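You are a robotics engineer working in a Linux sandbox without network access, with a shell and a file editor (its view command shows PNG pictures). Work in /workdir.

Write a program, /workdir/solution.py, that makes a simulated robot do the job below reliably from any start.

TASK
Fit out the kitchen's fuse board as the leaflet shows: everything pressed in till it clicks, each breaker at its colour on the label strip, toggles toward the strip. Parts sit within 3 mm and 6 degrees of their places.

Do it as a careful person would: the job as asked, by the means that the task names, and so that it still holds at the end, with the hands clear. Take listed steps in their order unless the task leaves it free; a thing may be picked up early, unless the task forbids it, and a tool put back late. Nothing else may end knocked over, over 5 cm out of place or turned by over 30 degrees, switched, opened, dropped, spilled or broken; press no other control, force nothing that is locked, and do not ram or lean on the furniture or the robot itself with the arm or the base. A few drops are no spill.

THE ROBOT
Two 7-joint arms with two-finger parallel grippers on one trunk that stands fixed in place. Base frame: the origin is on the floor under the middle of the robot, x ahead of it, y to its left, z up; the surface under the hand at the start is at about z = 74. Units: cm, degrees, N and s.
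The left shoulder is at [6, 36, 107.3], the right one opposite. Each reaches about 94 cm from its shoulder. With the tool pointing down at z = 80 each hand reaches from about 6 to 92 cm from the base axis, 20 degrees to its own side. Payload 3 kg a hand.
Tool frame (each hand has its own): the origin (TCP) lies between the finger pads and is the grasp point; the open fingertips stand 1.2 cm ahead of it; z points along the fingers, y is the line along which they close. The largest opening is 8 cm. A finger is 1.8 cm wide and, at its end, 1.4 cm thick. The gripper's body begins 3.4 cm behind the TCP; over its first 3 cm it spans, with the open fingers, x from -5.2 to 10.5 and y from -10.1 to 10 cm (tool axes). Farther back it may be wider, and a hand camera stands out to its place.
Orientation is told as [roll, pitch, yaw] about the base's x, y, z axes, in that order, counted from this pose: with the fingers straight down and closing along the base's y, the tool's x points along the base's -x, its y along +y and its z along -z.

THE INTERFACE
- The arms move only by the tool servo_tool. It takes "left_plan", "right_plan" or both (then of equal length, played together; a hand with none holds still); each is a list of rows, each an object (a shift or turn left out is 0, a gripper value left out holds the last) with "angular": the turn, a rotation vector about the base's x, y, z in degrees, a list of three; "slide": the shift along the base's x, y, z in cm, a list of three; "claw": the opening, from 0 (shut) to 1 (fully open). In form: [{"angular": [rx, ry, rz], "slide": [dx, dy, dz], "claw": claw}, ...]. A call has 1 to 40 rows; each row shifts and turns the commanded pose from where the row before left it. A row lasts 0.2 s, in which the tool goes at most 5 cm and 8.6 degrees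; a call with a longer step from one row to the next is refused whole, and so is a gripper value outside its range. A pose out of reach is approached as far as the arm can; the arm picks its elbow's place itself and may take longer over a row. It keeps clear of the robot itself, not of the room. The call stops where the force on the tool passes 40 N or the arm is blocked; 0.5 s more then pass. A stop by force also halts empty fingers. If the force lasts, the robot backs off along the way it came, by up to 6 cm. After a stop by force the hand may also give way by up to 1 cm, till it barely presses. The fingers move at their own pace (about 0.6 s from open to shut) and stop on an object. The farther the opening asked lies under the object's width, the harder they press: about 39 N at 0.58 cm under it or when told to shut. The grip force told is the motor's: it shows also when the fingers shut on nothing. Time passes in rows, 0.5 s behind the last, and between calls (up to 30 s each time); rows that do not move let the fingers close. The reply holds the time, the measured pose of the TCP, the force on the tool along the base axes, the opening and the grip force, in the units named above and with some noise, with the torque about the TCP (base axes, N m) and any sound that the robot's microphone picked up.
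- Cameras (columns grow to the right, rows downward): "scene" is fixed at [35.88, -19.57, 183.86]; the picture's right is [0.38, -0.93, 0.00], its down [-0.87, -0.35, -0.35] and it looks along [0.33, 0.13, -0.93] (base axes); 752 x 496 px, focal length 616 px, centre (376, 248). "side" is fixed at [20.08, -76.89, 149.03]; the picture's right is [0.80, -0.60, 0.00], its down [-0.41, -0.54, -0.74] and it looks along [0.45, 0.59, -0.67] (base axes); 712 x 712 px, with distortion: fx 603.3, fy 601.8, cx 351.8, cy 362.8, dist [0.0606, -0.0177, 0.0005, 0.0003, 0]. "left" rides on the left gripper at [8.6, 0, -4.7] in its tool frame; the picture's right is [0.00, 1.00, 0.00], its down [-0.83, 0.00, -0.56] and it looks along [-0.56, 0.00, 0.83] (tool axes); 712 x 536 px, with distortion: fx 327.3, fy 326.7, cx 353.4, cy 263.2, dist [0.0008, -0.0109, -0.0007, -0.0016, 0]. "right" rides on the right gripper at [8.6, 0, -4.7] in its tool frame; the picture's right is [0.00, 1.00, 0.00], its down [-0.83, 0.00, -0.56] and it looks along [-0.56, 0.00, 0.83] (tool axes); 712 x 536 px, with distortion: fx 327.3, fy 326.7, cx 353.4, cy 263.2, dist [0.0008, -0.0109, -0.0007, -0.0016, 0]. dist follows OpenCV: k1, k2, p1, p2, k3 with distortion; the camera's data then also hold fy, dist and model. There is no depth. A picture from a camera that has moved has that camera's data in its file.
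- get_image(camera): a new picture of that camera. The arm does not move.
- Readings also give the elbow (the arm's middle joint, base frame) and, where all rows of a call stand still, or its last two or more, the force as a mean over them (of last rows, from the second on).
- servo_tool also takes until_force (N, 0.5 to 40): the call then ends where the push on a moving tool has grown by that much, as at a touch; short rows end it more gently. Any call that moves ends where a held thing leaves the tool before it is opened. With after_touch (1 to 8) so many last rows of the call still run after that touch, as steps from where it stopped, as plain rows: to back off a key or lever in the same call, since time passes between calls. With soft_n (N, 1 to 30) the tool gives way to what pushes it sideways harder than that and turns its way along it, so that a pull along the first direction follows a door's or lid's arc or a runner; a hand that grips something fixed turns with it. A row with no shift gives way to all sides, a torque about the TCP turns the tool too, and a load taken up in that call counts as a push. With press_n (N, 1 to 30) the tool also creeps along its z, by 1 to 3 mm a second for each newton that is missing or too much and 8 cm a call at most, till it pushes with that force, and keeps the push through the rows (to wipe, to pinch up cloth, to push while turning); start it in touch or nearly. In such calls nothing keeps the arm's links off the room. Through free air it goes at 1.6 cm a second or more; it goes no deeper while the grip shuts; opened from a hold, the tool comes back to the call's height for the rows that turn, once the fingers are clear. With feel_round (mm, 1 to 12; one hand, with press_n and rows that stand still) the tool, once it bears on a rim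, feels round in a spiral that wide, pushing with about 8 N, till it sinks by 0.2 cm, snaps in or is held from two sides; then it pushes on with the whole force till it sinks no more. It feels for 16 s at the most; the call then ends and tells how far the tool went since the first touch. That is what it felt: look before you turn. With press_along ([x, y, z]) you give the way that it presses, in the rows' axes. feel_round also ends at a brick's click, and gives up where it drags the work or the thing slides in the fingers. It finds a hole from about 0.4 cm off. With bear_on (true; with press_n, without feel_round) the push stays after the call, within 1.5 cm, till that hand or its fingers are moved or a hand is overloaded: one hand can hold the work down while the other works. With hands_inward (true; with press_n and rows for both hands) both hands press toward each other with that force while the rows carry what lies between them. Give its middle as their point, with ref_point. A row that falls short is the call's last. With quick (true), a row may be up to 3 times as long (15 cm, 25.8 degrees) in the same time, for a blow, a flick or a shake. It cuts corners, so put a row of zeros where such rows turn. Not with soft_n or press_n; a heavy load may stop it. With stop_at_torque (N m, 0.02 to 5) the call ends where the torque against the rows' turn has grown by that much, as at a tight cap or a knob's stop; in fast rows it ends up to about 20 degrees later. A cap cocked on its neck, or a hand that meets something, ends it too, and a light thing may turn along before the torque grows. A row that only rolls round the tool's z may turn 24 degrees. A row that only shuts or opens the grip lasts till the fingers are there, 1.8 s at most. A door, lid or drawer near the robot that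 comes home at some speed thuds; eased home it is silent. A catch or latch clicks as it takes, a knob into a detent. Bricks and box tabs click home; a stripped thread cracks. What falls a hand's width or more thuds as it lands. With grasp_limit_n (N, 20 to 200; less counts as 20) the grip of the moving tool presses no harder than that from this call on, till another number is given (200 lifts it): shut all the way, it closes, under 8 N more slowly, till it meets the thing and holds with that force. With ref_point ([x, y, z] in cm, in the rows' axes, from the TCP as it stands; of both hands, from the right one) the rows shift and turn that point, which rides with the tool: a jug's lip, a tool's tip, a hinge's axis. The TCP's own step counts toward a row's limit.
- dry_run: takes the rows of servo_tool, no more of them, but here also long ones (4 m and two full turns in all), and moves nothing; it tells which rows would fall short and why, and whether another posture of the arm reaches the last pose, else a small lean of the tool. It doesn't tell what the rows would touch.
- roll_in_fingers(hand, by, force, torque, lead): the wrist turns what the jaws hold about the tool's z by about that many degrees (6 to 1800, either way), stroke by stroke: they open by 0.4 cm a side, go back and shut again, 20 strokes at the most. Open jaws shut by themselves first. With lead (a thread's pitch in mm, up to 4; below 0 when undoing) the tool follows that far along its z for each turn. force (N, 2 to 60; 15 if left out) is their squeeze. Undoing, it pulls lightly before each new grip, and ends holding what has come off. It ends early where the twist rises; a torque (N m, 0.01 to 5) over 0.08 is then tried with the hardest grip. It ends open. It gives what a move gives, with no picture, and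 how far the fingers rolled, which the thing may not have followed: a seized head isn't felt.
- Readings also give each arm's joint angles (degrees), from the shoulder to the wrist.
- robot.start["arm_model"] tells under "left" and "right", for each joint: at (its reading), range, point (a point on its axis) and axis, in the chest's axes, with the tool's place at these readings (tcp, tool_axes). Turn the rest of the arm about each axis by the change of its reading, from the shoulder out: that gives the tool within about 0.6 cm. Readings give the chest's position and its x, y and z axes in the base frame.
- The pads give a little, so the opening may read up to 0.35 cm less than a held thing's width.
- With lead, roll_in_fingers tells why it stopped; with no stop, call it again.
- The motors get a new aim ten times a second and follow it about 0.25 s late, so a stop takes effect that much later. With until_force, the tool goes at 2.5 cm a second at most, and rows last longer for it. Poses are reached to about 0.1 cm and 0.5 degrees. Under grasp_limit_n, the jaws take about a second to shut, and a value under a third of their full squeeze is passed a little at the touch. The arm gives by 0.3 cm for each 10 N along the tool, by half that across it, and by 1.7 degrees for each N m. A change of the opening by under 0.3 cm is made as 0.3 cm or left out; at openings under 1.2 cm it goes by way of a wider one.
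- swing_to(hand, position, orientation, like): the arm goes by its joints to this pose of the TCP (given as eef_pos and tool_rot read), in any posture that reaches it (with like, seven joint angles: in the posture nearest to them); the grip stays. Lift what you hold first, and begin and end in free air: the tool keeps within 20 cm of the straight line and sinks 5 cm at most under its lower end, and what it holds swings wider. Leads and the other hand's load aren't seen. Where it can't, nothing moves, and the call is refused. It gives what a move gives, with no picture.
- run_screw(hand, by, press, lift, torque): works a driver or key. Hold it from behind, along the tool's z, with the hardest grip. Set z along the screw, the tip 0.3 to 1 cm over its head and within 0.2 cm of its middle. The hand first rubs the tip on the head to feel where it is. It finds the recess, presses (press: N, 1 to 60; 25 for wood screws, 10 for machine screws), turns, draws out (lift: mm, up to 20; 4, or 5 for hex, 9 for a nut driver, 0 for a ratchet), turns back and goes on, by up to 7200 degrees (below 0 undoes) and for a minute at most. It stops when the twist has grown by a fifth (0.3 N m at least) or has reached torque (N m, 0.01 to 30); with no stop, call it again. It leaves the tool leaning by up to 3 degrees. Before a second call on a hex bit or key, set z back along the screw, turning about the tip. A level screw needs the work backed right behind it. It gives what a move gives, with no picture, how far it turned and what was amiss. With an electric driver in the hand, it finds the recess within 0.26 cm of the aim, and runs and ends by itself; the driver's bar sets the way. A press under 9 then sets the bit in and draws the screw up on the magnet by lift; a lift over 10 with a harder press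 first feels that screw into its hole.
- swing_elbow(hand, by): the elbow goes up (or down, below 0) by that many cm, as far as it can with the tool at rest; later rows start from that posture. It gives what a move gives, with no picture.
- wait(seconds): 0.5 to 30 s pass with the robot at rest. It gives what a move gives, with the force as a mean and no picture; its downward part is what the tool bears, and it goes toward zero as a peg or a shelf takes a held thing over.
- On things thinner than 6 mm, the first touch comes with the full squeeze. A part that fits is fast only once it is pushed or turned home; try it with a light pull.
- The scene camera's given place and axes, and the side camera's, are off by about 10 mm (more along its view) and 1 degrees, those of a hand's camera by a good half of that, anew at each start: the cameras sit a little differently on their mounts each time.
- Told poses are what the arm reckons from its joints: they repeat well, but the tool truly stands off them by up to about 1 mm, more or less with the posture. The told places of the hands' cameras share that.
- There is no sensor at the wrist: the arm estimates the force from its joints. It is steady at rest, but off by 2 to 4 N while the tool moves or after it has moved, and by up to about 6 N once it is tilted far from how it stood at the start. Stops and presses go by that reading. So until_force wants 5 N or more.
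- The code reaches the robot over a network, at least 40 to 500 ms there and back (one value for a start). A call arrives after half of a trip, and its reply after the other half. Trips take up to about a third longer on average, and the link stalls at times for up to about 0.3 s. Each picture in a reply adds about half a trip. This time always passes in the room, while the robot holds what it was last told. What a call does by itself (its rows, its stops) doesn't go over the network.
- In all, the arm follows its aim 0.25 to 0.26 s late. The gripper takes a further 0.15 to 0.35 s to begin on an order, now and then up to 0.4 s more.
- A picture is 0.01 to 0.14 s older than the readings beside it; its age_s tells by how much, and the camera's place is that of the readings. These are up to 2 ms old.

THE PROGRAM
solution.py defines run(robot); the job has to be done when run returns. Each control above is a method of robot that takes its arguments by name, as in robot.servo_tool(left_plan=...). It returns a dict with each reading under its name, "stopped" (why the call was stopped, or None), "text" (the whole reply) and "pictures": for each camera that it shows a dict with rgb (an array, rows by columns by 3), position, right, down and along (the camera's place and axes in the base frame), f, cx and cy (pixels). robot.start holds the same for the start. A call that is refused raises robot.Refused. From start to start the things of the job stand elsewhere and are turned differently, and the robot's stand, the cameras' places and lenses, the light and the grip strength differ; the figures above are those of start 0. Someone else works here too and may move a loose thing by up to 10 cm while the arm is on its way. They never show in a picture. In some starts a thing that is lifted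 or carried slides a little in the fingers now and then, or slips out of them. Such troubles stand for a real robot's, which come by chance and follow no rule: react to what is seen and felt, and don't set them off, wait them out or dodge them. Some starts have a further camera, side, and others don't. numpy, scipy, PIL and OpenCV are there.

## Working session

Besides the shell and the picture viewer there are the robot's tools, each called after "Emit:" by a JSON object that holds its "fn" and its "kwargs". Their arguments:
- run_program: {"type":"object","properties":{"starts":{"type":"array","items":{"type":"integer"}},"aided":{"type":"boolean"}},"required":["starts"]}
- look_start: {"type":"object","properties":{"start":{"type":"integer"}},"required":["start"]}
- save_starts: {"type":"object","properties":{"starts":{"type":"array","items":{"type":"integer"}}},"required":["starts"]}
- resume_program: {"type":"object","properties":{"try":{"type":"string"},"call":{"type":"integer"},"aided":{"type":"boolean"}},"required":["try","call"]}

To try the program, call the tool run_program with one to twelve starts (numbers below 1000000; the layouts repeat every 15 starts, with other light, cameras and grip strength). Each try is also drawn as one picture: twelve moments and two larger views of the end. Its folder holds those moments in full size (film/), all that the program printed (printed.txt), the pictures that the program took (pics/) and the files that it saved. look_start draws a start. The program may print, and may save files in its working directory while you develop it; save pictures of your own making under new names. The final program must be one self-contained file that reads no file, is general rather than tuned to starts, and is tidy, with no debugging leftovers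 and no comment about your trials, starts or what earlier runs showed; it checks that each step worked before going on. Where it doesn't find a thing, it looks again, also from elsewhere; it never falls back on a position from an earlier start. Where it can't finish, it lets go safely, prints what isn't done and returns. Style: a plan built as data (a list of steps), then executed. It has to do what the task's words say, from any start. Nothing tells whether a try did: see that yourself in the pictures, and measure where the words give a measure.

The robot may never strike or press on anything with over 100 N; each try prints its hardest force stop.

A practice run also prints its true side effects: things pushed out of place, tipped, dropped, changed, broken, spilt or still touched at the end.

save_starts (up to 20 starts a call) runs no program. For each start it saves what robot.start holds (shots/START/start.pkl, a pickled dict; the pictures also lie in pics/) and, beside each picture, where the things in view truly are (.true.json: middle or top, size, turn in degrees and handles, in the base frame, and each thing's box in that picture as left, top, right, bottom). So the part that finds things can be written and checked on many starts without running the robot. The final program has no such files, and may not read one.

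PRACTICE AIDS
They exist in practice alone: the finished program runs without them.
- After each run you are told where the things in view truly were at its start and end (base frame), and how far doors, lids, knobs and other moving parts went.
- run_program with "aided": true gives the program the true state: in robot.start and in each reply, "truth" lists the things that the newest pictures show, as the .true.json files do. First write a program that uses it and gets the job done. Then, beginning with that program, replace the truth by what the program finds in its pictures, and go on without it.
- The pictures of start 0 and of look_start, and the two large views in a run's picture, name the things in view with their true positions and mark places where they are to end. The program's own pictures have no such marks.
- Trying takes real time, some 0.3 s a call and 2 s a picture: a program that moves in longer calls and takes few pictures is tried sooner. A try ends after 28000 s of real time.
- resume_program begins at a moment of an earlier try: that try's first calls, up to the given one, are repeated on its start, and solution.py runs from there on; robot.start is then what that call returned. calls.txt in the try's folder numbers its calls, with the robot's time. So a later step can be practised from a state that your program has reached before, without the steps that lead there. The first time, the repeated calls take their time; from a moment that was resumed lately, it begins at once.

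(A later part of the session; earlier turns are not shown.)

```bash
cd /workdir; cat src/10_geometry.py src/20_shapes.py
```

```text
"""Fits out a fuse board with grommets, bars and breakers, each pressed in till it clicks.

The cameras find the board, read its label strip and find the parts. The leaflet's steps are then listed
as data and carried out one by one. Lengths are in cm and angles in degrees, in the robot's base frame.
"""
import itertools
from contextlib import suppress
from dataclasses import dataclass, replace

import cv2
import numpy as np
from scipy import ndimage
from scipy.spatial.transform import Rotation

# ---------------------------------------------------------------- geometry

TABLE_Z = 74.0
UP = np.array([0.0, 0.0, 1.0])
CORNERS = np.array(list(itertools.product((-1.0, 1.0), repeat=3)))
BOX_EDGES = [(a, b) for a, b in itertools.combinations(CORNERS, 2) if (a != b).sum() == 1]


def frame(shift=(0, 0, 0), turn=(0, 0, 0)):
    """A 4x4 pose (or a stack of them) from a shift and a rotation vector in degrees."""
    shift, turn = np.broadcast_arrays(np.asarray(shift, float), np.asarray(turn, float))
    pose = np.tile(np.eye(4), shift.shape[:-1] + (1, 1))
    pose[..., :3, :3] = Rotation.from_rotvec(np.radians(turn).reshape(-1, 3)).as_matrix().reshape(turn.shape + (3,))
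    pose[..., :3, 3] = shift
    return pose


def flat(x, y, yaw=0.0, z=TABLE_Z):
    return frame((x, y, z), (0, 0, yaw))


def apply(pose, points):
    return np.asarray(points, float) @ pose[:3, :3].T + pose[:3, 3]


def nudged(pose, change, pivot=None):
    """The pose shifted by change[:3] and turned by change[3:] about a point, in base axes."""
    pivot = pose[:3, 3] if pivot is None else pivot
    change = np.asarray(change, float)
    return frame(pivot + change[..., :3], change[..., 3:]) @ frame(-pivot) @ pose


def raised(pose, height):
    return frame(height * UP) @ pose


def turn_between(start, end):
    return np.degrees(Rotation.from_matrix(end[:3, :3] @ start[:3, :3].T).as_rotvec())


def yaw_of(pose):
    return np.degrees(np.arctan2(pose[1, 0] - pose[0, 1], pose[0, 0] + pose[1, 1]))


def unit(vectors):
    return vectors / np.maximum(np.linalg.norm(vectors, axis=-1, keepdims=True), 1e-9)


@dataclass
class Solids:
    """Oriented boxes; one marked round is the cylinder inside its box."""
    mid: np.ndarray
    axes: np.ndarray
    half: np.ndarray
    round: np.ndarray

    @staticmethod
    def of(spans, round_ones=False):
        """From rows of (x0, x1, y0, y1, z0, z1)."""
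        spans = np.array(spans, float).reshape(-1, 3, 2)
        return Solids(spans.mean(2), np.tile(np.eye(3), (len(spans), 1, 1)),
                      abs(spans[..., 1] - spans[..., 0]) / 2, np.full(len(spans), round_ones))

    def __add__(self, other):
        return Solids(*(np.concatenate(pair) for pair in zip(vars(self).values(), vars(other).values())))

    def __len__(self):
        return len(self.mid)

    def __getitem__(self, which):
        return Solids(*(values[which] for values in vars(self).values()))

    def at(self, poses):
        """The solids at a pose, or a copy of them at each of a stack of poses."""
        poses = poses.reshape(-1, 1, 4, 4)
        turns = poses[..., :3, :3]
        mid = (turns @ self.mid[..., None])[..., 0] + poses[..., :3, 3]
        return Solids(mid.reshape(-1, 3), (turns @ self.axes).reshape(-1, 3, 3),
                      np.tile(self.half, (len(poses), 1)), np.tile(self.round, len(poses)))

    def grown(self, margin):
        return Solids(self.mid, self.axes, np.maximum(self.half + margin, 1e-3), self.round)

    def corners(self):
        return (self.mid[:, None] + (CORNERS * self.half[:, None]) @ self.axes.transpose(0, 2, 1)).reshape(-1, 3)

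    def contains(self, points):
        local = (points[None] - self.mid[:, None]) @ self.axes / self.half[:, None]
        outside_round = self.round[:, None] & (np.hypot(local[..., 0], local[..., 1]) > 1)
        return ((abs(local) < 1).all(2) & ~outside_round).any(0)

    def entry(self, origin, rays):
        """For each solid and ray, the multiple of the ray at which it enters (inf if it misses)."""
        start = (origin - self.mid)[:, None] @ self.axes
        along = rays @ self.axes + 1e-9
        middle, spread = -start / along, self.half[:, None] / abs(along)
        near, far = (middle - spread).max(2), (middle + spread).min(2)
        for i in np.flatnonzero(self.round):
            p, d = start[i, 0, :2], along[i, :, :2]
            a, b = (d * d).sum(1), d @ p
            root = np.sqrt(np.maximum(b * b - a * (p @ p - self.half[i, 0] ** 2), 0))
            near[i], far[i] = np.maximum(near[i], (-b - root) / a), np.minimum(far[i], (root - b) / a)
        return np.where((near < far) & (far > 0), near, np.inf)

    def hides(self, origin, points):
        return (self.entry(origin, points - origin) < 1).any(0)

    def gaps(self, other, enough):
        """Each box's clearance from the other boxes by separating axes (below 0: overlap), at most `enough`."""
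        if len(self) > 2000:
            return np.concatenate([self[first:first + 2000].gaps(other, enough) for first in range(0, len(self), 2000)])
        extent = [(abs(s.axes) * s.half[:, None]).sum(2) for s in (self, other)]
        offset = other.mid[None] - self.mid[:, None]
        i, j = np.nonzero((abs(offset) < extent[0][:, None] + extent[1][None] + enough).all(2))
        a, b = self.axes[i].transpose(0, 2, 1), other.axes[j].transpose(0, 2, 1)
        lines = unit(np.concatenate([a, b, np.cross(a[:, :, None], b[:, None]).reshape(-1, 9, 3)], 1))
        reach = sum((abs(lines @ s.axes[k]) * s.half[k][:, None]).sum(2) for s, k in ((self, i), (other, j)))
        apart = abs((lines * offset[i, j][:, None]).sum(2)) - reach
        gaps = np.full(len(self), float(enough))
        np.minimum.at(gaps, i, np.where(abs(lines).sum(2) > 0.5, apart, -np.inf).max(1))
        return gaps


NOTHING = Solids.of([])

# ------------------------------------------------------------------ shapes
# Every shape has x toward the back of the board, y to the left and z up, as it is when fitted.

MATERIALS = ("wood", "grey", "black", "red", "orange", "green", "blue", "purple", "brass")
WOOD = MATERIALS.index("wood")
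PITCH = 1.8
RAIL_X, RIB_X, HOLE_X, STRIP_X = -3.5, 3.6, 8.2, -8.65
ROW_YS = (10, 0, -10)  # of the holes and of the ribs, from left to right
FLOOR, RAIL_TOP, RIM = 1.55, 2.3, 4.0
NOTCH_X, NOTCH_Z = 1.8, 0.42  # the corner of the notch that a module has underneath for the rail


def line(start, end, facing=(0, 0, 0), also_facing=(0, 0, 0), count=None):
    """Outline samples, as rows of point, tangent and two directions that the eye must lie toward."""
    start, end = np.array(start, float), np.array(end, float)
    count = count or round(np.clip(np.linalg.norm(end - start) / 0.2, 2, 10))
    points = start + (end - start) * (np.arange(count)[:, None] + 0.5) / count
    return np.stack(np.broadcast_arrays(points, unit(end - start), facing, also_facing), 1)


def circle(centre, radius, outward=0, upward=0, count=32):
    angle = np.arange(count) * 2 * np.pi / count
    out = np.c_[np.cos(angle), np.sin(angle), np.zeros(count)]
    return np.stack(np.broadcast_arrays(np.add(centre, radius * out), np.cross(UP, out), outward * out, upward * UP), 1)


def flanks(radius, bottom, top):
    """The upright lines that bound a cylinder, for each side that it can be seen from."""
    out = circle(0, 1, count=24)[:, 0]
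    return [line(radius * unit(a + b) + bottom * UP, radius * unit(a + b) + top * UP, side * a, -side * b, 4)
            for a, b in zip(out, np.roll(out, 1, 0)) for side in (1, -1)]


def creases_of(mid, half, is_round):
    """Sparse samples of a solid's edges, as rows of point, tangent and the normals of the faces that meet there."""
    if is_round:
        return [circle(mid + side * half * UP, half[0], 1, side, 16) for side in (1, -1)]
    return [line(mid + a * half, mid + b * half, *np.diag(a)[a == b], count=round(half[a != b][0] * 2 + 0.1) or 1)
            for a, b in BOX_EDGES]


def skin_of(mid, half, is_round, spacing):
    """Surface samples, as rows of point and of normal times area."""
    rows = []
    for axis, side in itertools.product([2] if is_round else range(3), (-1, 1)):
        counts = np.maximum(1, np.round(2 * half / spacing)).astype(int)
        counts[axis] = 1
        grid = (2 * np.indices(counts).reshape(3, -1).T + 1) / counts - 1
        grid[:, axis] = side
        area = 4 * half.prod() / half[axis] / len(grid)
        rows += [(mid + g * half, side * area * np.eye(3)[axis])
                 for g in grid if not is_round or np.hypot(*g[:2]) < 1]
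    if is_round:
        count = round(2 * np.pi * half[0] / spacing)
        rows += [(point, out * 4 * np.pi * half[0] * half[2] / count)
                 for point, _, out, _ in circle(mid, half[0], 1, count=count)]
    return np.array(rows)


class Shape:
    """Solids with a material each. The thing is told by the first material, whose middle is its anchor."""

    def __init__(self, blocks, outline=None, marks=(), round_ones=False, spacing=0.75):
        self.solids = Solids.of([block[1:] for block in blocks], round_ones)
        self.materials = np.array([MATERIALS.index(block[0]) for block in blocks])
        self.core, corners = self.solids.grown(-0.04), self.solids.corners()
        self.centre = (corners.min(0) + corners.max(0)) / 2
        each = list(zip(self.solids.mid, self.solids.half, self.solids.round))
        outline = outline or [line(mid + a * half, mid + b * half) for mid, half, _ in each for a, b in BOX_EDGES]
        edges = np.concatenate(outline)
        self.outline = np.concatenate([edges, *marks])
        creases = np.concatenate([crease for solid in each for crease in creases_of(*solid)])
        beside = 0.05 * (creases[:, 2] - creases[:, 3])
        buried = self.solids.contains(creases[:, 0] + beside) | self.solids.contains(creases[:, 0] - beside)
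        self.creases = creases[~buried]
        skins = [skin_of(*solid, np.minimum(spacing, 1.5 * np.median(solid[1]))) for solid in each]
        skins = [s[~self.solids.contains(s[:, 0] + 0.05 * unit(s[:, 1]))] for s in skins]
        self.skin = np.concatenate(skins)
        self.hull = np.r_[self.skin[::2, 0], edges[::2, 0]]
        self.skin_materials = np.repeat(self.materials, [len(s) for s in skins])
        self.anchor = self.skin[self.skin_materials == self.materials[0], 0].mean(0)
        self.skin[self.skin_materials == MATERIALS.index("brass"), 1] *= (0.3, 0.3, 0)  # its top looks much like wood


def module_shape(colour, units):
    side = units * PITCH / 2 - 0.05
    blocks = [("grey" if colour == "white" else colour, -2.23, 2.23, -side, side, 4.62, 6.6),
              ("grey", -4.07, 4.07, -side, side, NOTCH_Z, 4.62),
              ("grey", -4.07, -NOTCH_X, -side, side, 0, NOTCH_Z),
              ("grey", NOTCH_X, 4.07, -side, side, 0, NOTCH_Z)]
    if colour != "white":
        blocks.append(("grey" if units > 1 else "black", -1.48, -0.74, 0.25 - side, side - 0.25, 6.6, 7.27))
    shape = Shape(blocks)
    shape.outline[:, 0, 2] = shape.outline[:, 0, 2].clip(0.13)  # its feet are rounded
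    return shape


def bar_shape(colour):
    screws = [circle((0, 0.9 * i, 2.72), 0.24, count=8) for i in range(-3, 4)]
    return Shape([(colour, -0.69, 0.69, -3.47, 3.47, 0, 1.87), ("brass", -0.37, 0.37, -3.26, 3.26, 1.87, 2.5)],
                 marks=screws, spacing=(0.35, 0.8, 0.6))


def grommet_shape():
    outline = [circle(1.65 * UP, 1.48, -side, side, 48) for side in (1, -1)]
    outline += [circle(0.7 * UP, 1.47, side, side, 48) for side in (1, -1)]
    outline += [circle(0.08 * UP, 0.95, 1), circle(0.08 * UP, 0.95, -1, -1)]
    marks = [circle(1.76 * UP, 0.79, count=16), *flanks(1.48, 0.8, 1.55), *flanks(0.95, 0.1, 0.7)]
    return Shape([("black", -1.48, 1.48, -1.48, 1.48, 0.7, 1.65), ("black", -0.95, 0.95, -0.95, 0.95, 0, 0.7)],
                 outline, marks, round_ones=True, spacing=0.45)


def board_shape():
    blocks = [("grey", -11, 11, -17, 17, 1.16, FLOOR),
              ("grey", -11, -8.36, -17, 17, FLOOR, RIM + 0.1),
              ("grey", 10.75, 11, -17, 17, FLOOR, RIM),
              ("grey", RAIL_X - 1.75, RAIL_X + 1.75, -14.46, 14.46, FLOOR, RAIL_TOP)]
    outline = []
    for s in (-1, 1):
        blocks += [("grey", -11, 11, s * 16.75, s * 17, FLOOR, RIM),
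                   ("grey", RAIL_X - 2.2, RAIL_X + 2.2, s * 14.46, s * 15.24, FLOOR, RIM + 0.05),
                   ("wood", -12.5, 12.5, s * 13, s * 16, 0, 1.16)]
        for height, facing in ((RIM, -s), (1.16, s)):
            outline += [line((s * 11, -17, height), (s * 11, 17, height), (facing, 0, 0), count=42),
                        line((-11, s * 17, height), (11, s * 17, height), (0, facing, 0), count=37)]
        outline += [line((RAIL_X + s * 1.71, -14, RAIL_TOP), (RAIL_X + s * 1.71, 14, RAIL_TOP), (-s, 0, 0), count=35),
                    line((STRIP_X + s * 0.285, -14.4, RIM + 0.1), (STRIP_X + s * 0.285, 14.4, RIM + 0.1), count=32)]
    for y in ROW_YS:
        blocks.append(("grey", RIB_X - 0.2, RIB_X + 0.2, y - 2, y + 2, FLOOR, 2.15))
        outline.append(circle((HOLE_X, y, FLOOR), 1.0, 1))
        outline += [line((RIB_X - 0.15, end, 1.95), (RIB_X + 0.15, end, 1.95), count=3) for end in (y - 2.02, y + 2.02)]
    shape = Shape(blocks, outline, spacing=3.0)
    shape.outline[:, 0, 2] -= 0.06  # its edges are rounded
    shape.core.mid = shape.core.mid - 0.06 * UP
    return shape


def hand_at(tools, opening, closing_to=None):
    """The hand's solids at each tool pose. With closing_to, the fingers also fill their way to that opening."""
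    hands = HAND.at(tools)
    closing_to = opening if closing_to is None else closing_to
    middle, travel = (np.broadcast_to(opening + sign * closing_to, tools.shape[:-2]).ravel() for sign in (1, -1))
    hands.mid += hands.axes[..., 1] * np.outer(middle / 4, FINGER_SIDES).reshape(-1, 1)
    hands.half[:, 1] += np.outer(travel / 4, abs(FINGER_SIDES)).ravel()
    return hands


# In the tool frame: three pieces of each shut finger, then the body, its upper part, the camera and the wrist.
FINGER = ((0.9, 0, 1.4, -0.9, 1.2), (1.0, 0.8, 2.0, -2.1, -0.9), (1.05, 0.6, 2.7, -3.4, -2.1))
HAND = Solids.of([(-x, x, side * inner, side * outer, z0, z1) for x, inner, outer, z0, z1 in FINGER for side in (-1, 1)]
                 + [(-2.2, 2.2, -10.1, 10.1, -6.4, -3.4), (-2.6, 2.6, -10.3, 10.3, -10.5, -5.6),
                    (-5.2, 10.8, -1.7, 1.7, -10.5, -5.0), (-4.8, 4.8, -4.8, 4.8, -26, -9.5)])
FINGER_SIDES = np.sign(HAND.mid[:, 1])
MODULE_UNITS = {"red": 2, "black": 2, "purple": 1, "blue": 1, "orange": 1, "green": 1, "white": 1}
SHAPES = {f"{colour} module": module_shape(colour, units) for colour, units in MODULE_UNITS.items()}
SHAPES.update({f"{colour} bar": bar_shape(colour) for colour in ("green", "blue")})
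SHAPES["grommet"] = grommet_shape()
BOARD = board_shape()
# What looks unlike the rest of the tray: its label strip, its end stops and its holes.
BOARD_MARKINGS = (Solids.of([(STRIP_X - 0.3, STRIP_X + 0.3, -15, 15, RIM, RIM + 0.1)]
                            + [(RAIL_X - 2.2, RAIL_X + 2.2, s * 14.46, s * 15.24, FLOOR, RIM) for s in (-1, 1)])
                  + Solids.of([(HOLE_X - 1, HOLE_X + 1, y - 1, y + 1, 1.16, FLOOR) for y in ROW_YS], True)).grown(0.15)
LEAFLET = Shape([("grey", 0, 0.3, -21, 21, 0, 31.5)], spacing=2.0)
LEAFLET_FOOT = Solids.of([(0.5, 20, -21, 21, 0, 0.5)])
LEAFLET_LEAN = frame(turn=(0, 28, 0))
```

```bash
cd /workdir; cat src/30_view.py
```

```text
# ---------------------------------------------------------------- pictures


class View:
    """One picture with its camera; `own` are the solids of the hand that took it."""

    def __init__(self, camera, picture, own=NOTHING):
        self.camera, self.own = camera, own
        self.rgb = picture["rgb"]
        self.smooth = cv2.GaussianBlur(self.rgb.astype(np.float32) / 255, (0, 0), 0.8)
        self.size = np.array(self.rgb.shape[1::-1])
        axes = np.array([picture["right"], picture["down"], picture["along"]]).T
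        self.pose = self.told = frame(picture["position"], Rotation.from_matrix(axes).as_rotvec(degrees=True))
        self.focal = np.array([picture["f"], picture.get("fy", picture["f"])], float)
        self.centre = np.array([picture["cx"], picture["cy"]], float)
        self.distortion = np.array(picture.get("dist", np.zeros(5)), float)

    @property
    def eye(self):
        return self.pose[:3, 3]

    def correct(self, mount_error):
        self.pose = self.told @ frame(mount_error[:3], mount_error[3:])

    def project(self, points):
        local = (points - self.eye) @ self.pose[:3, :3]
        depth = np.maximum(local[..., 2], 1e-3)
        x, y = np.clip(local[..., 0] / depth, -1.6, 1.6), np.clip(local[..., 1] / depth, -1.6, 1.6)
        k1, k2, p1, p2, k3 = self.distortion
        r = x * x + y * y
        gain = 1 + r * (k1 + r * (k2 + r * k3)) + 2 * (p1 * y + p2 * x)
        return np.stack([x * gain + p2 * r, y * gain + p1 * r], -1) * self.focal + self.centre

    def rays(self, pixels):
        lens = np.array([[self.focal[0], 0, self.centre[0]], [0, self.focal[1], self.centre[1]], [0, 0, 1]])
        plane = cv2.undistortPoints(np.asarray(pixels, float).reshape(-1, 1, 2), lens, self.distortion)[:, 0]
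        return unit(np.c_[plane, np.ones(len(plane))] @ self.pose[:3, :3].T)

    def inside(self, pixels, border=0):
        return ((pixels >= border) & (pixels <= self.size - 1 - border)).all(-1)

    def sees(self, points, blockers=NOTHING):
        seen = self.inside(self.project(points), 4)
        seen[seen] = ~(self.own + blockers).hides(self.eye, points[seen])
        return seen

    def sample(self, pixels, image=None):
        """Interpolated values at a two-dimensional array of pixels."""
        return cv2.remap(self.smooth if image is None else image, pixels.astype(np.float32), None,
                         cv2.INTER_LINEAR, borderMode=cv2.BORDER_REPLICATE)

    def edges_near(self, shape, pose, blockers, reach):
        """Seeks each visible outline sample's edge within `reach` cm across the outline.

        Returns the samples' points, the pixels found, their normals and the edges' strengths."""
        points = apply(pose, shape.outline[:, 0])
        tangents, facings = shape.outline[:, 1] @ pose[:3, :3].T, shape.outline[:, 2:] @ pose[:3, :3].T
        keep = ((facings * (self.eye - points)[:, None]).sum(2) >= 0).all(1)
        keep[keep] = self.sees(points[keep], blockers + shape.core.at(pose))
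        keep &= np.linalg.norm(np.cross(tangents, unit(points - self.eye)), axis=1) > 0.35
        if not keep.any():
            return np.zeros((0, 3)), np.zeros((0, 2)), np.zeros((0, 2)), np.zeros(0)
        points = points[keep]
        pixels = self.project(points)
        along = unit(self.project(points + 0.01 * tangents[keep]) - pixels)
        across = along[:, ::-1] * (-1, 1)
        radius = np.clip(reach * self.focal[0] / np.linalg.norm(points - self.eye, axis=1), 2, 30)[:, None]
        steps = np.arange(-np.ceil(radius.max()) - 1.5, np.ceil(radius.max()) + 1.6, 0.5)
        track = pixels[:, None] + steps[:, None] * across[:, None]
        profile = sum(self.sample(track + k * along[:, None]) for k in (-1.5, 0, 1.5)) / 3
        slope = np.linalg.norm(profile[:, 4:] - profile[:, :-4], axis=2) / 2
        before, peak, after, steps = slope[:, :-2], slope[:, 1:-1], slope[:, 2:], steps[3:-3]
        merit = peak * (peak >= before) * (peak > after) * np.exp(-(steps / radius) ** 2) * (abs(steps) <= radius)
        best = np.arange(len(points)), merit.argmax(1)
        bend = np.minimum(before[best] - 2 * peak[best] + after[best], -1e-9)
        shift = steps[best[1]] + np.clip(0.25 * (before[best] - after[best]) / bend, -0.5, 0.5)
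        return points, pixels + shift[:, None] * across, across, peak[best] * (merit[best] > 0)


def solve(errors, values, spread, weights=1.0, tolerance=np.inf):
    """Robust Gauss-Newton steps for values that are expected within `spread` of zero."""
    for _ in range(3):
        error = errors(values)
        slopes = np.stack([(errors(values + 1e-3 * step) - error) * 1e3 for step in np.diag(spread)], 1)
        weighted = slopes.T * (weights / (1 + (error / tolerance) ** 2))
        values = values - spread * np.linalg.solve(weighted @ slopes + np.eye(len(values)),
                                                   weighted @ error + values / spread)
    return values


def fit_outline(shape, views, arrange, spread, reaches, blockers=NOTHING, values=None):
    """Adjusts values till the shape's outline lies on the pictures' edges.

    arrange(values) returns the shape's pose. Also returns the share of the outline that found its edge."""
    spread = np.array(spread, float)
    values = np.zeros(len(spread)) if values is None else values
    for reach in reaches:
        pose = arrange(values)
        found = [view.edges_near(shape, pose, blockers, reach) for view in views]
        strength = np.concatenate([edges[3] for edges in found])
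        if len(strength) < 8:
            return values, 0.0
        local = [apply(np.linalg.inv(pose), edges[0]) for edges in found]
        scale = np.concatenate([view.focal[0] / np.linalg.norm(edges[0] - view.eye, axis=1)
                                for view, edges in zip(views, found)])

        def errors(trial):
            moved = arrange(trial)
            return np.concatenate([((view.project(apply(moved, points)) - edges[1]) * edges[2]).sum(1)
                                   for view, points, edges in zip(views, local, found)])

        tolerance = np.maximum(0.5, reach * scale / 4)
        weights = np.clip(strength / 0.04, 0, 1) ** 2 / (2 * tolerance) ** 2
        values = solve(errors, values, spread, weights, tolerance)
    return values, float(np.mean((abs(errors(values)) < np.maximum(1.0, 0.06 * scale)) & (strength > 0.01)))


def ground_grid(x_range, y_range, z, cell):
    x, y = np.meshgrid(np.arange(*x_range, cell), np.arange(*y_range, cell), indexing="ij")
    return np.stack([x, y, np.full(x.shape, z)], -1)


def match_board(view):
    """Where the pale tray with its rail and holes best matches a picture from afar, or None."""
    x, y, _ = ground_grid((-13.5, 13.6), (-19.5, 19.6), 0, 0.5).transpose(2, 0, 1)
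    look = 1.0 * ((abs(x) < 11) & (abs(y) < 17)) - 0.3 * ((abs(x - RAIL_X) < 1.75) & (abs(y) < 15))
    look -= 1.5 * (np.hypot(x - HOLE_X, (y + 5) % 10 - 5) < 1.1) * (abs(y) < 12)
    look = ndimage.gaussian_filter(look, 1.0).astype(np.float32)
    pale = np.log(view.smooth + 0.02) @ np.float32([-0.5, 0, 1.5])
    best, pose = 0.6, None
    for yaw in range(-45, 46, 3):
        grid = apply(flat(70, 0, yaw), ground_grid((-60, 60), (-70, 70), 2.5, 0.5))
        score = cv2.matchTemplate(view.sample(view.project(grid), pale), look, cv2.TM_CCOEFF_NORMED)
        i, j = np.unravel_index(score.argmax(), score.shape)
        if score[i, j] > best:
            best, pose = score[i, j], flat(*grid[i + x.shape[0] // 2, j + x.shape[1] // 2, :2], yaw)
    return pose


def sight_board(view, guess, within):
    """The board's pose in this picture's camera frame, sought up to `within` cm from a guess, or None."""
    if view.sees(apply(guess, BOARD.outline[:, 0])).mean() < 0.6:
        return None
    steps = 1.2 * np.arange(-round(within / 1.2), round(within / 1.2) + 1)
    for shift in sorted(itertools.product(steps, steps, (0, -1.5, 1.5)), key=np.linalg.norm):
        start = frame(view.pose[:3, :3] @ shift) @ guess
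        values, share = fit_outline(BOARD, [view], lambda v: nudged(start, v), [1.0] * 6,
                                    (1.0, 0.8, 0.6, 0.45, 0.3, 0.2, 0.15, 0.15))
        if share > 0.87:
            return np.linalg.inv(view.pose) @ nudged(start, values)
    return None


def calibrate(sightings):
    """The board's pose and each camera's mounting error that explain the board as each view saw it."""
    board = flat(*np.median([(*pose[:2, 3], yaw_of(pose)) for pose in
                             (view.told @ seen for view, seen in sightings.items())], axis=0))
    cameras = sorted({view.camera for view in sightings})
    marks = np.array([(x, y, FLOOR) for x in (-8, 8) for y in (-10, 10)])

    def errors(values):
        points, mounts = apply(nudged(board, (*values[:2], 0, 0, 0, values[2])), marks), values[3:].reshape(-1, 2, 3)
        return np.ravel([apply(np.linalg.inv(view.told @ frame(*mounts[cameras.index(view.camera)])), points)
                         - apply(seen, marks) for view, seen in sightings.items()]) / 0.1

    spread = np.array([3, 3, 3] + [0.5, 0.5, 1.0, 0.6, 0.6, 0.6] * len(cameras))
    values = solve(errors, np.zeros(len(spread)), spread)
    values = solve(errors, values, spread, tolerance=1.5)
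    return nudged(board, (*values[:2], 0, 0, 0, values[2])), dict(zip(cameras, values[3:].reshape(-1, 6)))
```

```bash
cd /workdir; cat src/40_find.py
```

```text
# ---------------------------------------------------------- finding things

# Material, then mean and spread of (redness, yellowness, lightness) as logarithms relative to the tray's floor.
COLOURS = (("grey", (0.06, 0.09, -0.7), (0.04, 0.05, 0.2)), ("grey", (0, -0.01, -0.2), (0.025, 0.04, 0.25)),
           ("black", (0.06, 0.07, -1.5), (0.06, 0.08, 0.25)), ("black", (0, -0.03, -1.1), (0.03, 0.04, 0.2)),
           ("red", (0.85, 0.5, -0.35), (0.2, 0.13, 0.3)), ("orange", (0.5, 0.95, -0.3), (0.08, 0.22, 0.3)),
           ("green", (-0.5, 0.2, -0.8), (0.18, 0.14, 0.35)), ("blue", (-0.22, -0.52, -0.8), (0.1, 0.18, 0.35)),
           ("blue", (-0.03, -0.25, -1.2), (0.07, 0.09, 0.35)),
           ("purple", (0.3, -0.38, -0.55), (0.08, 0.1, 0.35)), ("brass", (0.1, 0.8, -0.7), (0.2, 0.25, 0.4)))
# The turns from upright at which each sort of part can lie on a level surface.
RESTS = {"grommet": [(0, turn, 0) for turn in (0, 53, 90, 180)],
         "bar": [(0, turn, 0) for turn in (0, 90, -90, 180)],
         "module": [(0, 0, 0), (90, 0, 0), (-90, 0, 0), (0, 90, 0), (0, -90, 0), (0, 180, 0)]}
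HALF_TURN = frame(turn=(0, 0, 180))
# The first steps of a search, as shift and turn, for a part that lies level and for one that may lean.
LEVEL_SPREAD, FREE_SPREAD = np.array([(0.6, 0.6, 0, 0, 0, 10), (0.6, 0.6, 0.3, 10, 10, 10)])


@dataclass(eq=False)
class Part:
    kind: str
    pose: np.ndarray
    quality: float = 1.0

    @property
    def shape(self):
        return SHAPES[self.kind]

    @property
    def sort(self):
        return self.kind.split()[-1]

    @property
    def solids(self):
        return self.shape.solids.at(self.pose)

    @property
    def centre(self):
        return apply(self.pose, self.shape.centre)

    @property
    def has_toggle(self):
        return self.sort == "module" and self.kind != "white module"

    @property
    def height(self):
        """Of its lowest point, over the table."""
        return self.pose[2, 3] - on_table(self.shape, self.pose[None])[0, 2, 3]

    @property
    def level(self):
        """Flat on any of its sides."""
        return abs(self.pose[2, :3]).max() > 0.995

    @property
    def standing(self):
        return self.pose[2, 2] > 0.995


def solids_of(parts):
    return sum((part.solids for part in parts), NOTHING)


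def hues(rgb, white):
    red, green, blue = np.moveaxis(np.log(rgb / white + 0.03), -1, 0)
    return np.stack([red - green, (red + green) / 2 - blue, np.maximum(np.maximum(red, green), blue)], -1)


def learn_palette(views, board):
    """One camera's colours of the tray's floor and of the table around it."""
    def typical(local):
        points = apply(board, local.reshape(-1, 3))
        seen = [view.project(points)[view.sees(points, BOARD.solids.at(board))] for view in views]
        colours = [view.sample(pixels[None])[0] for view, pixels in zip(views, seen) if len(pixels)]
        return np.median(np.concatenate(colours), 0)

    return typical(ground_grid((0, 7), (-14, 14), FLOOR + 0.05, 0.5)), typical(ground_grid((-17, 15), (-45, 45), 0, 1))


def material_chances(rgb, palette):
    """For each material, how likely each colour is to be of it."""
    white, table = palette
    colour = hues(rgb, white).astype(np.float32)
    chances = np.zeros((len(MATERIALS),) + colour.shape[:-1], np.float32)
    for name, mean, spread in COLOURS + (("wood", hues(table, white) + (0.01, 0.02, -0.1), (0.04, 0.06, 0.28)),):
        distance = (((colour - np.float32(mean)) / np.float32(spread)) ** 2) @ np.ones(3, np.float32)
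        chances[MATERIALS.index(name)] += (1 + distance / 6) ** -4.5 / np.prod(spread)
    return chances / (chances.sum(0) + 0.2)


def edge_field(rgb):
    """How near each pixel is to an edge, as a complex number whose angle is twice that of the edge's normal."""
    across, down = (cv2.Sobel(np.log(rgb.mean(2) + 0.03), -1, *order) * 625 for order in ((1, 0), (0, 1)))
    doubled = (across + 1j * down) ** 2
    edges = (cv2.Canny(np.int16(across), np.int16(down), 60, 120, L2gradient=True) > 0) * doubled / (abs(doubled) + 1e4)
    return np.complex64(sum(1.25 * blur * ndimage.gaussian_filter(edges, blur) for blur in (1.2, 3)))


class Evidence:
    """A picture's materials and edges through an ideal lens, and what the things found so far explain of them."""

    def __init__(self, view, palette):
        self.view, self.eye = view, view.eye
        self.width, self.height = view.size // 2
        lens = np.diag([*view.focal / 2, 1])
        lens[:2, 2] = view.centre / 2
        self.focal = lens[0, 0]
        self.matrix = lens @ np.linalg.inv(view.pose)[:3]
        v, u = np.indices((self.height, self.width))
        self.rays = (np.stack([u, v, np.ones_like(u)], -1) @ np.linalg.inv(self.matrix[:, :3]).T).astype(np.float32)
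        rgb = view.sample(view.project(self.eye + self.rays))
        self.chances, self.edges = material_chances(rgb, palette), edge_field(rgb)
        self.explained = self.chances[WOOD].copy()
        self.depth = np.full(u.shape, 1e3, np.float32)
        self.depth[[0, -1]] = self.depth[:, [0, -1]] = 0
        self.explain(view.own)

    def explain(self, solids, materials=None):
        """Draws known solids in. Without materials, they account for whatever is seen there."""
        for i in range(len(solids.mid)):
            corners = solids[[i]].corners() @ self.matrix[:, :3].T + self.matrix[:, 3]
            if corners[:, 2].max() < 1:
                continue
            pixels = corners[:, :2] / corners[:, 2:] if corners[:, 2].min() > 0.1 else np.diag(self.view.size)
            (u0, v0), (u1, v1) = np.clip([pixels.min(0), pixels.max(0) + 2], 0, 1e4).astype(int)
            patch = np.s_[v0:v1, u0:u1]
            depth = solids[[i]].entry(self.eye, self.rays[patch].reshape(-1, 3)).reshape(self.depth[patch].shape)
            nearer = depth < self.depth[patch]
            self.depth[patch][nearer] = depth[nearer]
            if materials is None:
                self.explained[patch][nearer], self.edges[patch][nearer] = 1, 0
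            else:
                self.explained[patch][nearer] = self.chances[materials[i]][patch][nearer]

    def locate(self, projected):
        """Flat pixel indices of points given as (u * depth, v * depth, depth), and whether they show."""
        depth = np.maximum(projected[2], 0.01)
        u = np.clip(projected[0] / depth + 0.5, 0, self.width - 1).astype(np.int32)
        v = np.clip(projected[1] / depth + 0.5, 0, self.height - 1).astype(np.int32)
        index = v * self.width + u
        return index, (depth < self.depth.take(index) + 0.3) & (depth > 1)

    def gain(self, index, materials):
        return self.chances.take(index + materials * self.depth.size) - self.explained.take(index)

    def weigh(self, points):
        """Flat pixel indices of points, and how much this picture counts there."""
        projected = np.float32(self.matrix[:, :3]) @ np.float32(points.T) + np.float32(self.matrix[:, 3:])
        index, shows = self.locate(projected)
        return index, shows * np.minimum(1, self.focal / np.maximum(projected[2], 1) / 6) ** 2


def agreement(shape, poses, evidence, every=1):
    """For each pose, how much better the pictures' colours and edges are explained with the shape there."""
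    points, normals = np.float32(shape.skin[::every].transpose(1, 2, 0))
    creases, tangents, *faces = np.float32(shape.creases.transpose(1, 2, 0))
    sums, sizes = np.zeros((2, len(poses))), 1e-3
    for seen in evidence:
        turns, shifts = np.split(np.float32(seen.matrix @ poses).transpose(1, 0, 2), [3], 2)
        toward = np.einsum("nij,ni->nj", poses[:, :3, :3], seen.eye - poses[:, :3, 3]) - shape.centre
        toward = np.float32(unit(toward) * min(1, seen.focal / np.linalg.norm(toward[0]) / 6) ** 2)
        index, shows = seen.locate(turns @ points + shifts)
        colours = np.maximum(toward @ normals, 0), shows, seen.gain(index, shape.skin_materials[::every])
        projected, onward = turns @ creases + shifts, turns @ tangents
        index, shows = seen.locate(projected)
        right, down = onward[:2] * projected[2] - projected[:2] * onward[2]
        doubled = (down + 1j * right) ** 2
        facing = (np.maximum(*(toward @ face for face in faces)) > 0) * np.linalg.norm(toward[0])
        edges = facing, shows, (seen.edges.take(index) * doubled).real / (abs(doubled) + 1)
        sums += np.array([(facing * shows * gain).sum(1) for facing, shows, gain in (colours, edges)])
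        sizes += np.array([(facing * (0.2 + 0.8 * shows)).sum(1) for facing, shows, _ in (colours, edges)])
    return np.dot((1, 0.7), sums / sizes)


def votes(evidence, points, value):
    """The pictures' weighted mean of value(picture, pixel indices) at each of a grid of points."""
    total, weights = 0.0, 0.15
    for seen in evidence:
        index, weight = seen.weigh(points.reshape(-1, 3))
        total, weights = total + weight * value(seen, index), weights + weight
    return (total / weights).reshape(points.shape[:-1])


def on_table(shape, poses):
    """The poses lowered or raised till the shape rests on the table."""
    lying = abs(poses[:, 2, :3]) * shape.solids.half[:, None]
    drop = np.where(shape.solids.round[:, None], np.hypot(lying[..., 0], lying[..., 1]) + lying[..., 2], lying.sum(2))
    rested = poses.copy()
    rested[:, 2, 3] = TABLE_Z - (shape.solids.mid @ poses[:, 2, :3].T - drop).min(0)
    return rested


def come_to_rest(shape, pose):
    """Where a part ends when it is let go on the table with a slight lean."""
    up = pose[:3, abs(pose[2, :3]).argmax()]
    lean = np.cross(up * np.sign(up[2]), UP)
    turn = unit(lean) * np.degrees(np.arcsin(np.linalg.norm(lean)))
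    return on_table(shape, nudged(pose, (0, 0, 0, *turn), apply(pose, shape.centre))[None])[0]


class Relief:
    """The height of whatever a part could lie on, over a grid on the table."""

    def __init__(self, grid, solids):
        self.corner, self.cell = grid[0, 0, :2], 0.25
        fine = ground_grid(*zip(self.corner, grid[-1, -1, :2]), TABLE_Z, self.cell)
        sky, depth = fine.mean((0, 1)) + 1e4 * UP, 1.0
        for i in range(len(solids)):
            depth = np.minimum(depth, solids[[i]].entry(sky, fine.reshape(-1, 3) - sky))
        self.heights = sky[2] - 1e4 * depth.reshape(fine.shape[:2])

    def under(self, points):
        cells = (points[..., :2] - self.corner) / self.cell + 0.5
        cells = np.clip(cells, 0, np.array(self.heights.shape) - 1).astype(int)
        return self.heights[cells[..., 0], cells[..., 1]]

    def lay(self, shape, poses):
        """The poses lowered or raised till the shape touches what is under it."""
        points = shape.hull @ poses[:, :3, :3].transpose(0, 2, 1) + poses[:, None, :3, 3]
        return raised(poses, (self.under(points) - points[..., 2]).max(1, keepdims=True))


def climb(shape, poses, evidence, spread, rng, rounds=6, keep=20, relief=None):
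    """Random hill climbing from the best of many poses; returns the poses reached, best first."""
    poses = poses[np.argsort(-agreement(shape, poses, evidence, 2))[:keep]]
    for size in np.geomspace(1, 0.2, rounds):
        changes = rng.normal(size=(len(poses), 24, 6)) * spread * size * (np.arange(24) > 0)[:, None]
        centres = poses[:, :3, :3] @ shape.centre + poses[:, :3, 3]
        trials = nudged(poses[:, None], changes, centres[:, None]).reshape(-1, 4, 4)
        trials = relief.lay(shape, trials) if relief else trials
        merit = agreement(shape, trials, evidence).reshape(len(poses), -1)
        best = trials[24 * np.arange(len(poses)) + merit.argmax(1)]
        poses = best[np.argsort(-merit.max(1))][:max(4, len(poses) * 3 // 4)]
    return poses


def refine(shape, pose, views, blockers, spread, reaches=(0.5, 0.3, 0.2, 0.15)):
    """The pose fitted to the pictures' edges, and the share of the outline that was found."""
    pivot, spread = apply(pose, shape.centre), np.maximum(spread, 1e-4)
    values, share = fit_outline(shape, views, lambda v: nudged(pose, v, pivot), spread, reaches, blockers)
    return nudged(pose, values, pivot), share


class Table:
    """The part of the table's top that holds these points, as a solid and as a grid."""

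    def __init__(self, points):
        (x, y), (length, width), yaw = cv2.minAreaRect(np.float32(points[:, :2]))
        self.top = Solids.of([(-length / 2, length / 2, -width / 2, width / 2, -3, 0)]).at(flat(x, y, yaw))
        self.grid = ground_grid(*np.c_[points.min(0), points.max(0)][:2], TABLE_Z, 0.5)

    def margin(self, points):
        """How far each point lies inside the edge."""
        return (self.top.half[0] - abs((points - self.top.mid[0]) @ self.top.axes[0]))[..., :2].min(-1)


def find_table(evidence, board):
    x, y = board[:2, 3]
    grid = ground_grid((x - 35, x + 28), (y - 64, y + 64), TABLE_Z, 0.5)
    wood = votes(evidence, grid, lambda seen, index: seen.chances[WOOD].take(index)) > 0.5
    return Table(grid[ndimage.binary_opening(wood, np.ones((9, 9)))])


def find_leaflet(evidence, board, rng):
    """The solids of the leaflet that leans behind the board, and of its foot."""
    changes = rng.uniform((8, -30, 0, 0, 0, -40), (35, 30, 0, 0, 0, 40), (4000, 6))
    pose = climb(LEAFLET, nudged(board, changes) @ LEAFLET_LEAN, evidence, (2, 2, 0, 0, 0, 4), rng)[0]
    views = [seen.view for seen in evidence]
    pose, _ = refine(LEAFLET, pose, views, NOTHING, (1, 1, 0.1, 0.5, 0.5, 2), (2, 1.5, 1, 0.6, 0.4))
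    if agreement(LEAFLET, pose[None], evidence)[0] < 0.3:
        return NOTHING
    return LEAFLET.solids.at(pose) + LEAFLET_FOOT.at(flat(*pose[:2, 3], yaw_of(pose)))


def toggle_lead(part, views, blockers):
    """Above 0 if a module's toggle looks to be where its pose has it, below 0 if at the other end."""
    toggle, merits = part.shape.solids[-1], []
    marks = toggle.mid + np.outer(np.linspace(-0.6, 0.6, 5), toggle.half * (0, 1, 0))
    dark = MATERIALS[part.shape.materials[-1]] == "black"
    clear = [view for view in views
             if view.sees(apply(part.pose, np.r_[marks, marks * (-1, 1, 1)]), blockers + part.solids[:2]).all()]
    for pose in (part.pose, part.pose @ HALF_TURN):
        edges = [view.edges_near(part.shape, pose, blockers, 0.1) for view in views]
        strength = np.concatenate([found[3][apply(np.linalg.inv(pose), found[0])[:, 2] > 6.65] for found in edges])
        shade = sum(np.log(view.sample(view.project(apply(pose, marks))[None]).mean() + 0.03) for view in clear)
        merits.append(np.minimum(strength / 0.03, 1).sum() / (len(strength) + 5) - 0.1 * dark * shade)
    return merits[0] - merits[1]


def settle(part, evidence, blockers, spread):
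    """The part fitted to the edges, turned the way round that the pictures show, and rated."""
    views = [seen.view for seen in evidence]
    if not views:
        return Part(part.kind, part.pose, 0.0)
    pose, _ = refine(part.shape, part.pose, views, blockers, spread)
    reverse = toggle_lead(Part(part.kind, pose), views, blockers) < 0 if part.has_toggle else pose[0, 0] < 0
    pose, share = refine(part.shape, pose @ HALF_TURN if reverse else pose, views, blockers, spread, (0.2, 0.15))
    merits = {kind: agreement(shape, pose[None], evidence)[0] for kind, shape in SHAPES.items()
              if np.allclose(shape.solids.half[0], part.shape.solids.half[0])}
    other_colour = max(merits.values()) > merits[part.kind] + 0.02
    fitted = Part(part.kind, pose, share * merits[part.kind])
    no_room = fitted.height < -0.35 or blockers.contains(fitted.centre[None])[0]
    return replace(fitted, quality=0.0) if other_colour or no_room else fitted


def best_views(evidence, point, count=5):
    worth = [seen.weigh(point + 1.5 * CORNERS)[1].mean() for seen in evidence]
    return [evidence[i] for i in np.argsort(worth)[::-1][:count] if worth[i] > 0]


def likely_places(kind, evidence, points, count):
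    """The points, out of layers of a grid, where a kind's own colour stands out most and is not yet explained."""
    heat = votes(evidence, points, lambda seen, index: seen.gain(index, SHAPES[kind].materials[0]))
    heat = ndimage.gaussian_filter(heat, (0, 1, 1)) - ndimage.gaussian_filter(heat.clip(0), (0, 8, 8))
    places = []
    while len(places) < count and heat.max() > 0.05:
        places.append(points.reshape(-1, 3)[heat.argmax()])
        heat[np.linalg.norm(points - places[-1], axis=-1) < 4] = 0
    return places


def poses_near(shape, place, rest, rng, lean=0):
    """Random poses of a shape, lying at or near a rest, with its anchor near a place."""
    leans, yaws = rng.normal(size=(800, 3)) * lean, rng.uniform(-180, 180, (800, 1)) * UP
    poses = frame(turn=leans) @ frame(turn=yaws) @ frame(turn=rest)
    poses[:, :3, 3] = place + rng.normal(size=(800, 3)) * 0.7 - poses[:, :3, :3] @ shape.anchor
    return poses


def fit_standing(kind, place, evidence, blockers, rng):
    """The best match near a place for a part that stands on the table."""
    shape, near = SHAPES[kind], best_views(evidence, place)
    poses = climb(shape, on_table(shape, poses_near(shape, place, (0, 0, 0), rng)), near, LEVEL_SPREAD, rng, 5, 8)
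    return settle(Part(kind, poses[0]), near, blockers, LEVEL_SPREAD / 2)


def fit_anyhow(kind, place, evidence, blockers, rng, relief):
    """The best match near a place for a part that may have fallen over, or else may lean on something."""
    shape, near, fits = SHAPES[kind], best_views(evidence, place), []
    for rest, leaning in itertools.product(RESTS[kind.split()[-1]], (False, True)):
        spread = FREE_SPREAD if leaning else LEVEL_SPREAD
        poses = relief.lay(shape, poses_near(shape, place, rest, rng, 25 * leaning))
        poses = climb(shape, poses, near, spread, rng, 6 + 3 * leaning, 8, relief)
        part = settle(Part(kind, poses[0]), near, blockers, spread / 2)
        fits.append((part.quality * (1 - 0.15 * leaning), part))
    return max(fits, key=lambda fit: fit[0])[1]


def comb_board(kind, board, evidence, blockers, rng, relief):
    """The best match anywhere on the board, where a grey part shows little but its edges."""
    shape, near, starts = SHAPES[kind], best_views(evidence, board[:3, 3], 8), []
    for rest, x, y in itertools.product(RESTS[kind.split()[-1]], range(-9, 10, 3), range(-15, 16, 3)):
        poses = relief.lay(shape, poses_near(shape, apply(board, (x, y, 0)), rest, rng, 15))
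        starts.append(poses[agreement(shape, poses, near, 8).argmax()])
    pose = climb(shape, np.array(starts), near, FREE_SPREAD, rng, 12, 150)[0]
    return settle(Part(kind, pose), best_views(evidence, pose[:3, 3]), blockers, FREE_SPREAD / 2)


def read_strip(evidence, board):
    """The colours on the label strip from left to right, each with the middle of its place; [] if unreadable."""
    places = PITCH * (7.5 - np.arange(16))
    points = apply(board, [[(STRIP_X, y + shift, RIM + 0.1) for shift in (-0.4, 0, 0.4)] for y in places])
    colours = list(MODULE_UNITS)
    chances = [votes(evidence, points, lambda seen, index: seen.chances[material].take(index)).mean(1)
               for material in (SHAPES[f"{colour} module"].materials[0] for colour in colours)]
    seen, labels = [colours[i] for i in np.argmax(chances, 0)], []
    while seen:
        colour, units, first = seen[0], MODULE_UNITS[seen[0]], 16 - len(seen)
        if seen[:units] != [colour] * units:
            return []
        labels.append((colour, places[first:first + units].mean()))
        seen = seen[units:]
    return labels
```

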